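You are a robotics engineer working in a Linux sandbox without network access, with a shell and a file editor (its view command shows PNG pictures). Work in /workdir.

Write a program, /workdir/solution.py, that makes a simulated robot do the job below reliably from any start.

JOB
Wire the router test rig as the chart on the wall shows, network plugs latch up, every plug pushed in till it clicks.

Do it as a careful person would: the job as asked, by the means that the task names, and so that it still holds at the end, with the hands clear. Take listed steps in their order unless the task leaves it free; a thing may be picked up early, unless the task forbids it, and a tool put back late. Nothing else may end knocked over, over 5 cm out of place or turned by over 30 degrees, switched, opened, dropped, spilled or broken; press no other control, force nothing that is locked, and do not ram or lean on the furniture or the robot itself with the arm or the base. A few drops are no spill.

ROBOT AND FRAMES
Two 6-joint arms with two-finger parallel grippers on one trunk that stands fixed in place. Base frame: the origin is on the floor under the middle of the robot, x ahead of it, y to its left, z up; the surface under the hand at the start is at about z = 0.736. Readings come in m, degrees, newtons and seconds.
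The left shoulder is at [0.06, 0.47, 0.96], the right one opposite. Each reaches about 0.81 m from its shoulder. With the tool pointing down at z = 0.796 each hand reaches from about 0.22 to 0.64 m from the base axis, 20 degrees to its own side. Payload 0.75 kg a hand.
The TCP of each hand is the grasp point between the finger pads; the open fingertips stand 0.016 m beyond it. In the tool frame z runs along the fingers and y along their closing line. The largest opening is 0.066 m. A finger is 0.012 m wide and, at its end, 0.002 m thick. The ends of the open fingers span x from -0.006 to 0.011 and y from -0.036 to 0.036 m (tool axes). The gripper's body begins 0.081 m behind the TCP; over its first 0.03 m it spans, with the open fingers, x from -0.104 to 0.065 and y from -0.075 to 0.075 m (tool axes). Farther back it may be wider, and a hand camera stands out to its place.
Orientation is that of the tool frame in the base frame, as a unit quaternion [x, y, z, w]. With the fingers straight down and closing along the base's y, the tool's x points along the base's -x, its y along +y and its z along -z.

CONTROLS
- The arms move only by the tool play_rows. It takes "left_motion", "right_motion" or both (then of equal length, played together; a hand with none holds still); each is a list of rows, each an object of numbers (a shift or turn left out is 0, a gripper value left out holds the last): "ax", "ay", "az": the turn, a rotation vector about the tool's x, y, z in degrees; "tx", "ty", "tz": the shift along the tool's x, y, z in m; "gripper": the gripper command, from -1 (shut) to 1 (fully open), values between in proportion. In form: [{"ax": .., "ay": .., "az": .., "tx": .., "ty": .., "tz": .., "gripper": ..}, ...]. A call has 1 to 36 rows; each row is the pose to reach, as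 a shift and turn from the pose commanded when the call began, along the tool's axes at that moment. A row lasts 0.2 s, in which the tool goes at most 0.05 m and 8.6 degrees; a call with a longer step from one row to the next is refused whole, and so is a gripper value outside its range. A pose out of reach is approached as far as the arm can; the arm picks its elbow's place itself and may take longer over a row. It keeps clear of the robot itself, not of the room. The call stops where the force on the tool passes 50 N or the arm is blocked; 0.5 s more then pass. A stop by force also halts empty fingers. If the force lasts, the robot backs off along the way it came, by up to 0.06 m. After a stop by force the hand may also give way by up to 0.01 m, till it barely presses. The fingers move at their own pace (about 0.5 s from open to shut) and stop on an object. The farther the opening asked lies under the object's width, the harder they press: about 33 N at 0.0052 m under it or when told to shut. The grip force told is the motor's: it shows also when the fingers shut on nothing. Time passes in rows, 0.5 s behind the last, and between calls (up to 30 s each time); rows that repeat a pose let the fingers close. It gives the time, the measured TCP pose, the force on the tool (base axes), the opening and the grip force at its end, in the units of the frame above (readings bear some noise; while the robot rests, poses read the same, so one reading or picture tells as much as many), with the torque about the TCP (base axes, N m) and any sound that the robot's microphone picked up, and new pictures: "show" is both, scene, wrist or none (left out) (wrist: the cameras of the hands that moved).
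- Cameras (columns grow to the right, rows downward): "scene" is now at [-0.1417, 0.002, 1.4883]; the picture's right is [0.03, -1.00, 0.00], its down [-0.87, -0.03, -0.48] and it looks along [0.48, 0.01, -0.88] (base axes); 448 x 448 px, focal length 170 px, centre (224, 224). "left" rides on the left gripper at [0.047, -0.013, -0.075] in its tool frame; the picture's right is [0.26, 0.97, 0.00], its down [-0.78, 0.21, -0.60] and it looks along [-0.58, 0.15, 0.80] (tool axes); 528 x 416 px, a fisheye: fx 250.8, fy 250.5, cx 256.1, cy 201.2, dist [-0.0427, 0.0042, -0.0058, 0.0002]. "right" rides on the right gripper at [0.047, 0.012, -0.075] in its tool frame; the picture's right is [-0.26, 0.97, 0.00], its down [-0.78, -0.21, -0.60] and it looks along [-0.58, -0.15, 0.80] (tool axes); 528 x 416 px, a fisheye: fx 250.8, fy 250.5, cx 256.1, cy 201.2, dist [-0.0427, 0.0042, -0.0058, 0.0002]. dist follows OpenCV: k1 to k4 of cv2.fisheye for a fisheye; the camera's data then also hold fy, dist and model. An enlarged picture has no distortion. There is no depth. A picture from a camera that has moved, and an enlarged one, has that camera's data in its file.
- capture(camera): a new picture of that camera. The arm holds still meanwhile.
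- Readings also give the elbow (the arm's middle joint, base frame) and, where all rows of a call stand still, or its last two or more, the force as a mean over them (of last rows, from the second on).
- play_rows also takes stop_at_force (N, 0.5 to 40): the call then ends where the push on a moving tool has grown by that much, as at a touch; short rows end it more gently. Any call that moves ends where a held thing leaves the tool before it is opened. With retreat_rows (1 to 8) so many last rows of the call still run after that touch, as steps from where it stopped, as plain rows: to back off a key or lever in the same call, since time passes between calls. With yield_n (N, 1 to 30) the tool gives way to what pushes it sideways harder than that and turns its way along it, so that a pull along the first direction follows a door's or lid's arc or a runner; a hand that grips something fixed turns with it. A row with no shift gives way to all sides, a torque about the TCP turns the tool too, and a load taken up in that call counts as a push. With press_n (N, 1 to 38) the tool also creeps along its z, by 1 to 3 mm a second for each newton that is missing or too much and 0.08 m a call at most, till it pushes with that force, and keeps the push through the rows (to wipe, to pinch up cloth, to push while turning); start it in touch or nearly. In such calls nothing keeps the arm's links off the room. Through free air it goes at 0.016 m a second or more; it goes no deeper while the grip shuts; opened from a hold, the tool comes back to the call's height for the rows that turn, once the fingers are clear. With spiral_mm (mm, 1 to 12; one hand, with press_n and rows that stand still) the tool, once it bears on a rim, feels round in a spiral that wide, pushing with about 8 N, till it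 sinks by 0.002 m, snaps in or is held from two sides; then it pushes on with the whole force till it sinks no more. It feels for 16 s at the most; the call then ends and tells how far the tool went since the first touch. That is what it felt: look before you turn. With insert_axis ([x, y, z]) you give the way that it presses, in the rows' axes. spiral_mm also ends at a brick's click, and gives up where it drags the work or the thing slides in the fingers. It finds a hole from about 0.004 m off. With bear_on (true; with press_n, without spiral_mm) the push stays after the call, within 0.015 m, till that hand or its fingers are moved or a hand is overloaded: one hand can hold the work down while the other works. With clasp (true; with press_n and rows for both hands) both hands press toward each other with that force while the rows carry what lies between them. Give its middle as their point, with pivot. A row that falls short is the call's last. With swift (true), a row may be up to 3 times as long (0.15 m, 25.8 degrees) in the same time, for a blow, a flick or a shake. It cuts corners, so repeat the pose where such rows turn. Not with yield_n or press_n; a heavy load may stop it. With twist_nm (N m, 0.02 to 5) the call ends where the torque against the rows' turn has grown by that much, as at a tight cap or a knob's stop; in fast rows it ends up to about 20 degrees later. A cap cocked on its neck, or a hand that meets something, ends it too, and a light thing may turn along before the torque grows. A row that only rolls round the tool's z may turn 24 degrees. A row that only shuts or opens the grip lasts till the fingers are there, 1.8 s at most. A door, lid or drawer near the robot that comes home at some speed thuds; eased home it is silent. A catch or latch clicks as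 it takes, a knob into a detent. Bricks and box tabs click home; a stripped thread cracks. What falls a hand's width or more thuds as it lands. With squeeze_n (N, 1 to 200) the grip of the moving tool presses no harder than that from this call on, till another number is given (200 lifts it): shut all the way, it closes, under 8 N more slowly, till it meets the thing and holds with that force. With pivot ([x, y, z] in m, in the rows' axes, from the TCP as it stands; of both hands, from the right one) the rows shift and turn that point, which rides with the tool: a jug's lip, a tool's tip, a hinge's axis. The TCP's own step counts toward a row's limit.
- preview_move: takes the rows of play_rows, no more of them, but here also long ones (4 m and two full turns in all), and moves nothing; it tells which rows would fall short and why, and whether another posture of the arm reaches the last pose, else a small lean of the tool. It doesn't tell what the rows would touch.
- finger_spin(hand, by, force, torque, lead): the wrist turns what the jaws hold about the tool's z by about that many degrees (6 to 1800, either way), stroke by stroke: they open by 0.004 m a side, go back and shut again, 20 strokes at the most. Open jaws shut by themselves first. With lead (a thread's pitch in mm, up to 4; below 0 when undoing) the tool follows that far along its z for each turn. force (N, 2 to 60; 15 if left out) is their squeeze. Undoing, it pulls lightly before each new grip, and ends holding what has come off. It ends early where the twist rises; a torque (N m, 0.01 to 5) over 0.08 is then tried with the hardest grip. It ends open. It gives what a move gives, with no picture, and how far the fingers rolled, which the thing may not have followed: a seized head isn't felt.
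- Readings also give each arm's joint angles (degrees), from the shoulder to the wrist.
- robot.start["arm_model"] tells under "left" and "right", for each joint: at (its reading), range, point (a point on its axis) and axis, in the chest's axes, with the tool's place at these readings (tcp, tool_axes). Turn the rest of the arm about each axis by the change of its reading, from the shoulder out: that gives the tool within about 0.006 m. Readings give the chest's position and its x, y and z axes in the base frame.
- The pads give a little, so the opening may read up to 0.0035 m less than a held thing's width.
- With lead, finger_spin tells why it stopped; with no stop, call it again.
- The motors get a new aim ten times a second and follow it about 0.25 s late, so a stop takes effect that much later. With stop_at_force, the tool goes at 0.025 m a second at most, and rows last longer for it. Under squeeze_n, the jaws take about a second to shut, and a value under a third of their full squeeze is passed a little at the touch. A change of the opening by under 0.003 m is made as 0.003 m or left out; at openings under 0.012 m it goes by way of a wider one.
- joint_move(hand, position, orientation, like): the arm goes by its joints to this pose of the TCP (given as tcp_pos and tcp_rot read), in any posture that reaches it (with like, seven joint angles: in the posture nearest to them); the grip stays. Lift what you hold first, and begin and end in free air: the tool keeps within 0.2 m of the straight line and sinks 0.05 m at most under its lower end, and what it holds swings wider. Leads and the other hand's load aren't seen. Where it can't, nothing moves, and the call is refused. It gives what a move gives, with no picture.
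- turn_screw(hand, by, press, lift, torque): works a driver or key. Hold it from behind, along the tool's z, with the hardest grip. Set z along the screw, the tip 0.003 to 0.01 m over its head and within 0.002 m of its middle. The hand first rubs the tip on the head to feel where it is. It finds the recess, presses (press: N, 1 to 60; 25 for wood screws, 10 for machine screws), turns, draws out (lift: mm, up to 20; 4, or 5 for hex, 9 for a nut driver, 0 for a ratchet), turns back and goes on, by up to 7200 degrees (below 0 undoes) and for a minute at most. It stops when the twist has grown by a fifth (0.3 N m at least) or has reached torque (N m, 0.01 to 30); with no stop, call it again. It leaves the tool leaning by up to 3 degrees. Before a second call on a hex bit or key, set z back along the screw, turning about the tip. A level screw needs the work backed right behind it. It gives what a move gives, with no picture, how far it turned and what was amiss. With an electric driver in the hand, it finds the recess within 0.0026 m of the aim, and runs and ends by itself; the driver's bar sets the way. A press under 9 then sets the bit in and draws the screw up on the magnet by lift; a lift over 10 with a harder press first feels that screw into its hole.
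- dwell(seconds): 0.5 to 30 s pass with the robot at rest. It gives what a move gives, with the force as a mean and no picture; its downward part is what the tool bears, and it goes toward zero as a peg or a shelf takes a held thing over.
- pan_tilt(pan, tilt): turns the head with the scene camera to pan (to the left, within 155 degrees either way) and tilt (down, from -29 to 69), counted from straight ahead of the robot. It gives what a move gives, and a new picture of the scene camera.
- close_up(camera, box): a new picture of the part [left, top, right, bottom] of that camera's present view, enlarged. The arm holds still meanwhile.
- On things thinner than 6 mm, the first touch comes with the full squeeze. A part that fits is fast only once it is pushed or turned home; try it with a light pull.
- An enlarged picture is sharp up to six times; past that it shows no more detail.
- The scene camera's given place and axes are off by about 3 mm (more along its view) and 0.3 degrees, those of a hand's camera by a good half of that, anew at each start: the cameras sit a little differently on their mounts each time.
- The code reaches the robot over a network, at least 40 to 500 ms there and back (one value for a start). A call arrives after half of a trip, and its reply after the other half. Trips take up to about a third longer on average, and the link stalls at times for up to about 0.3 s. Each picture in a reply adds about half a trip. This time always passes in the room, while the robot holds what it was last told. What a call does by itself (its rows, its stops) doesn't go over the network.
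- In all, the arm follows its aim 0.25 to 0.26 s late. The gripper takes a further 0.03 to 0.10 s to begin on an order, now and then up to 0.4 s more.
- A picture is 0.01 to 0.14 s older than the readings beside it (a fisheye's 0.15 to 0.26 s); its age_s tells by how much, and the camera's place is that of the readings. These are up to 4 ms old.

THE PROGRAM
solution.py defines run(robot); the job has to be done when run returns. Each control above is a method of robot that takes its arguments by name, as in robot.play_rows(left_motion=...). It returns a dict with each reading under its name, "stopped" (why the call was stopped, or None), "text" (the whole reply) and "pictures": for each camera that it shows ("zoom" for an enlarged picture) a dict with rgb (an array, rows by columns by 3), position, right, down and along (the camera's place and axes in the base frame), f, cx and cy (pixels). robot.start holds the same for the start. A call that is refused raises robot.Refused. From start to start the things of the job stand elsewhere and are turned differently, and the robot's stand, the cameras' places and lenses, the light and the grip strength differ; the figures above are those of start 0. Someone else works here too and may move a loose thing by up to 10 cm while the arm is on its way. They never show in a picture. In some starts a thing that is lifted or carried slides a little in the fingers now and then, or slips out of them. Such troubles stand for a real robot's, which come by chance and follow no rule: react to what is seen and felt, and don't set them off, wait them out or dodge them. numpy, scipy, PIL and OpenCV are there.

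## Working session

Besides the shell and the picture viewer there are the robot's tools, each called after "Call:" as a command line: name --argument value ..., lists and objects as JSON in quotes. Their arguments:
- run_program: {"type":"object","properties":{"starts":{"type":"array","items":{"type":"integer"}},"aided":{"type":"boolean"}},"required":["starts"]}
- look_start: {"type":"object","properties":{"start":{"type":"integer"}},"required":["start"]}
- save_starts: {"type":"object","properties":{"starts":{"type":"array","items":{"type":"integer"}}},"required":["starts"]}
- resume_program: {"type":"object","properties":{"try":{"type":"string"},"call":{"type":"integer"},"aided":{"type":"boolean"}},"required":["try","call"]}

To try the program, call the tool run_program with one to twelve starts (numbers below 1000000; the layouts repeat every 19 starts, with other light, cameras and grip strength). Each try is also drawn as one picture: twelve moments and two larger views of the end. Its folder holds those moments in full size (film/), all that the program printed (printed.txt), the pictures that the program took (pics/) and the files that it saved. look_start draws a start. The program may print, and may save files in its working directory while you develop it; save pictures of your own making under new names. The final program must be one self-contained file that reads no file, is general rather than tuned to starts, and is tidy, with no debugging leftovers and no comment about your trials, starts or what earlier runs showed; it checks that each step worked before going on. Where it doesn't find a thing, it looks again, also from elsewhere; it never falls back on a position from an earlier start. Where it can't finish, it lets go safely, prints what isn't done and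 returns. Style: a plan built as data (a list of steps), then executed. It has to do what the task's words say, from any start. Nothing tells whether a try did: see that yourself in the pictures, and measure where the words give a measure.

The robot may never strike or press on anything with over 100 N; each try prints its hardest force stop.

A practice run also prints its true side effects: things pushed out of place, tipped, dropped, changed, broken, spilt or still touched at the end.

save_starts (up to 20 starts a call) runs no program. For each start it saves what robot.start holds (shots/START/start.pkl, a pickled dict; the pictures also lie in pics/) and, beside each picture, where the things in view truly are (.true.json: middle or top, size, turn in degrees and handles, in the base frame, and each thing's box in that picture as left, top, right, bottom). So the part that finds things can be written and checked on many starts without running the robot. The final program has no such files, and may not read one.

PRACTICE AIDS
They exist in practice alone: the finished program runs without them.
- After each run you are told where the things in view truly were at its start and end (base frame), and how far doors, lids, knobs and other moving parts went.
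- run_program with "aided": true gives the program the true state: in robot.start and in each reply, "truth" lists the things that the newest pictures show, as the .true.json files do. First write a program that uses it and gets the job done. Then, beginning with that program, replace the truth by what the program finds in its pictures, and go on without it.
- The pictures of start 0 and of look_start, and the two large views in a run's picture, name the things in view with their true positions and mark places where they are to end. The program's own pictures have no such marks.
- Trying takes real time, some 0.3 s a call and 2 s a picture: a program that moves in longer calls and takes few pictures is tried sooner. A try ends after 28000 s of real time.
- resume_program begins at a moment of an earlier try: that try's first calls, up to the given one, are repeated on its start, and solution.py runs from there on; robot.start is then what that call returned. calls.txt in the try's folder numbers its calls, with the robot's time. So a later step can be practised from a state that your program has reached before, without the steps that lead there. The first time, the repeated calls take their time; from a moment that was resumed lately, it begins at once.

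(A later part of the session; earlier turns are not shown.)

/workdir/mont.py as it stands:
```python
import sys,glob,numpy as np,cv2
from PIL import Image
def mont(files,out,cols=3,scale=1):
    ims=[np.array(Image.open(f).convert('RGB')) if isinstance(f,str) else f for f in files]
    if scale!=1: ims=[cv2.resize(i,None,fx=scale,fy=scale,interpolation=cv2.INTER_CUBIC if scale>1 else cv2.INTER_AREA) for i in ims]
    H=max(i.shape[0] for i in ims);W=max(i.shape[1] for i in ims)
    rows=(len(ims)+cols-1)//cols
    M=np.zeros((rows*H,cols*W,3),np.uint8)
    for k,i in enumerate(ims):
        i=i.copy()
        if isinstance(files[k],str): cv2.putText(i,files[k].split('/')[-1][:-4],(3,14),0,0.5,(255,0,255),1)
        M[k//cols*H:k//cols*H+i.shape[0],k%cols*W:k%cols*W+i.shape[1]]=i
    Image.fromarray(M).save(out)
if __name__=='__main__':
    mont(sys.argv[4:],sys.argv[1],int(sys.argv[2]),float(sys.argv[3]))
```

View /workdir/tmp/a.png

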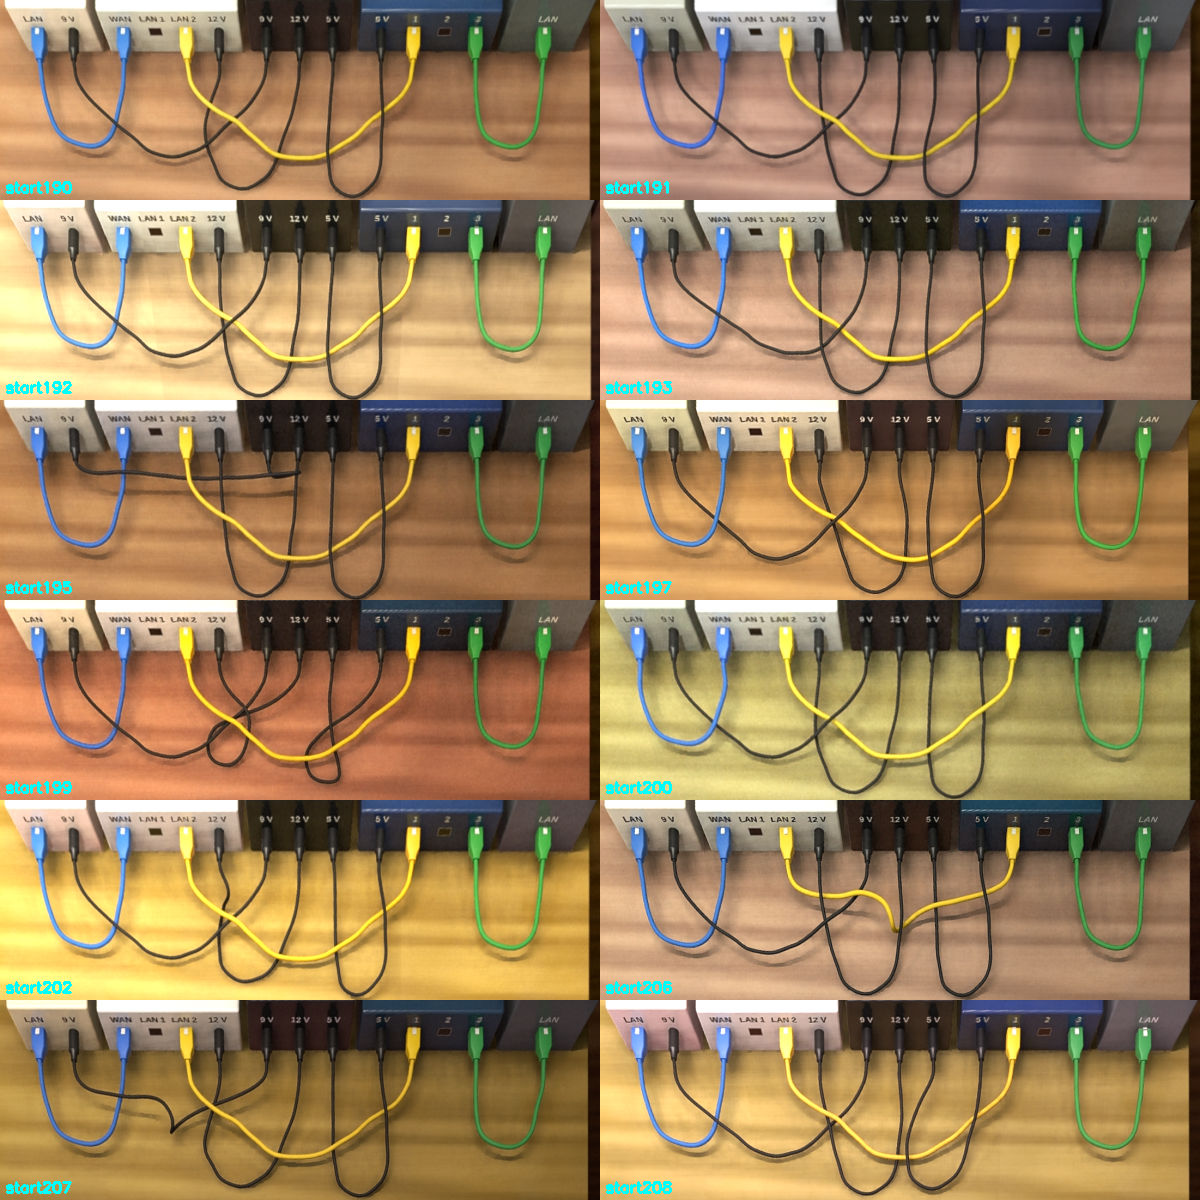

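```bash
cd /workdir && python3 - <<'E'
import glob,os,cv2,numpy as np
from PIL import Image
from mont import mont
ims=[]
def add(f,t):
    im=cv2.resize(np.array(Image.open(f).convert('RGB')),(400,400)); im=np.ascontiguousarray((255*(im/255.)**0.75).astype(np.uint8))
    cv2.putText(im,t,(5,392),0,0.55,(0,255,255),2); ims.append(im)
for s in (195,199,202,207):
    d=f'runs/038_start{s}'
    calls=[l.split() for l in open(d+'/calls.txt')]
    Z=iter(sorted(glob.glob(d+'/pics/*_zoom.png')))
    moves=[[]]
    for c in calls:
        if c[3]=='close_up': moves[-1].append(next(Z))
        if c[3]=='joint_move': moves.append([])
    moves=moves[4:]; k=-1
    for l in open(d+'/printed.txt'):
        if not l.startswith(('   ','Done')): k+=1
        elif 'is not in' in l or 'made out' in l:
            add(moves[k][-1],f'{s} {l.strip()[9:38]}'); add(moves[k+1][1],f'{s} next look')
    if s==195: last=[moves[k+1][1]]+moves[k+1][3:]+moves[k+2]
add(last[0],'195 end')
for f in last[6:9]: add(f,'195 check')
mont(ims,'tmp/a.png',4,1)
E
```

```text
(no output)
```

View /workdir/tmp/a.png

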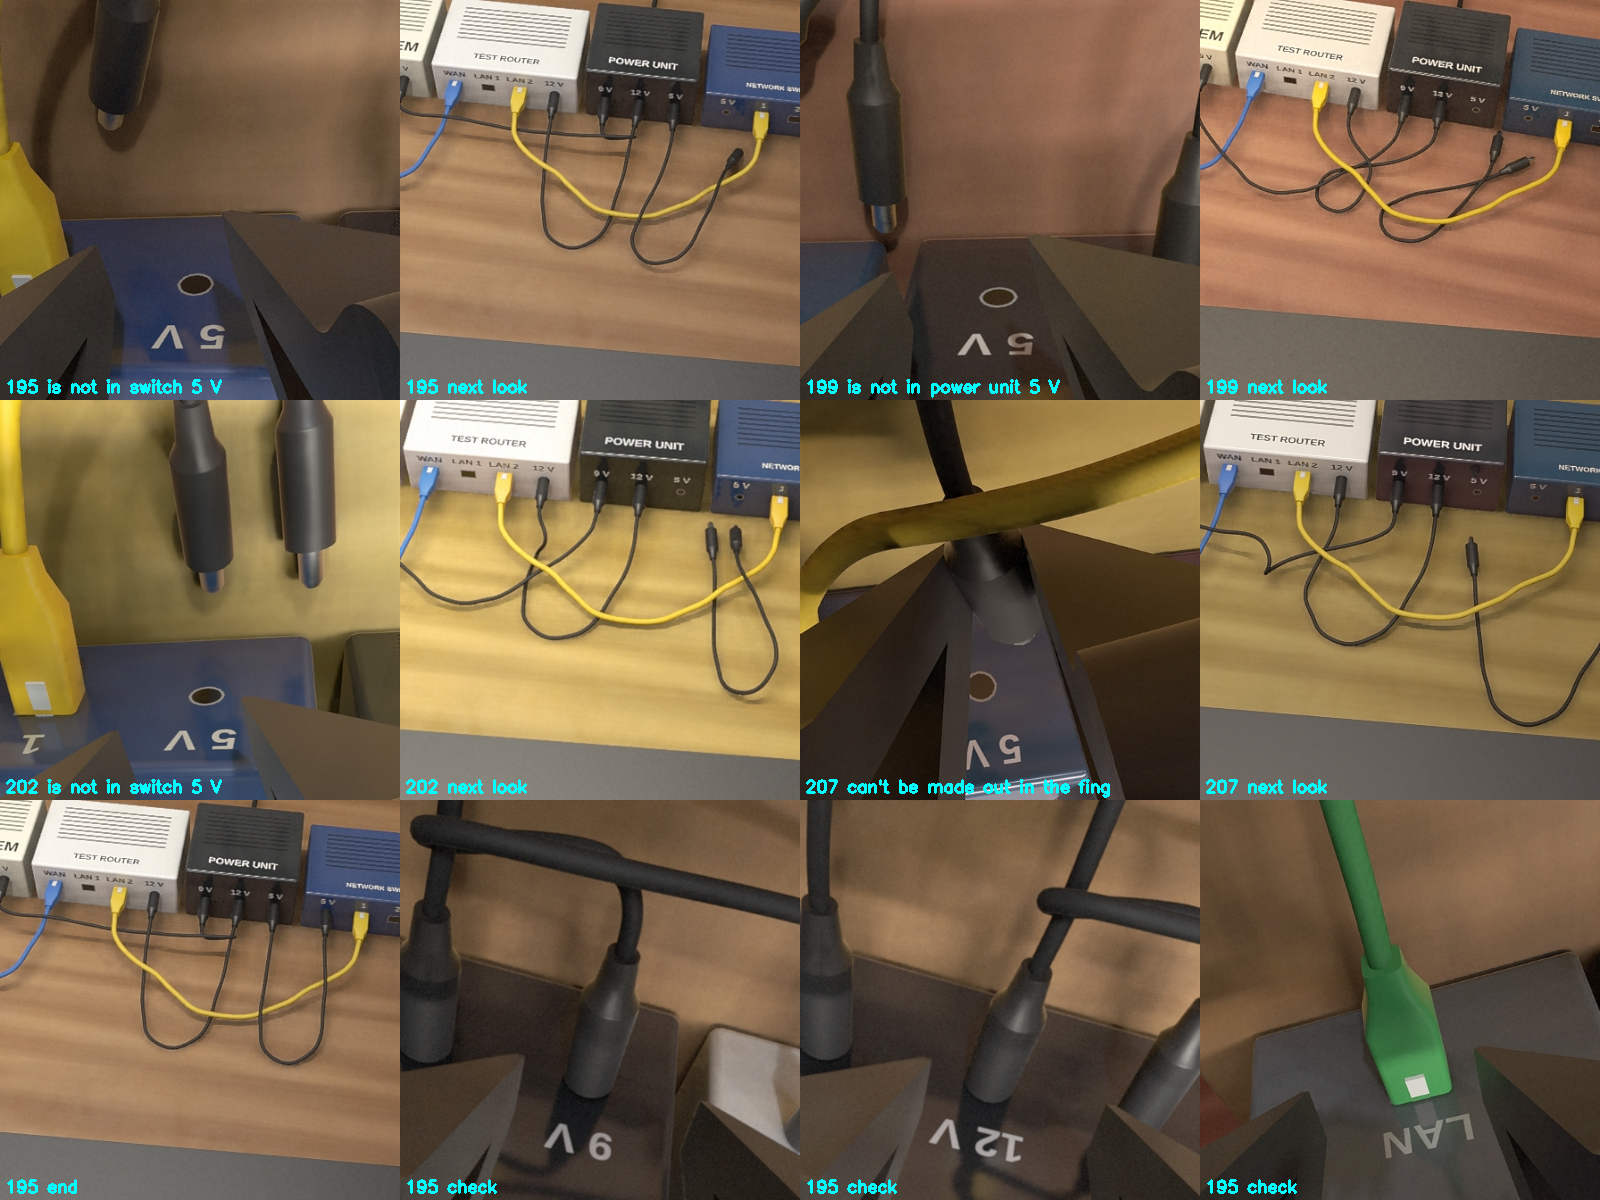

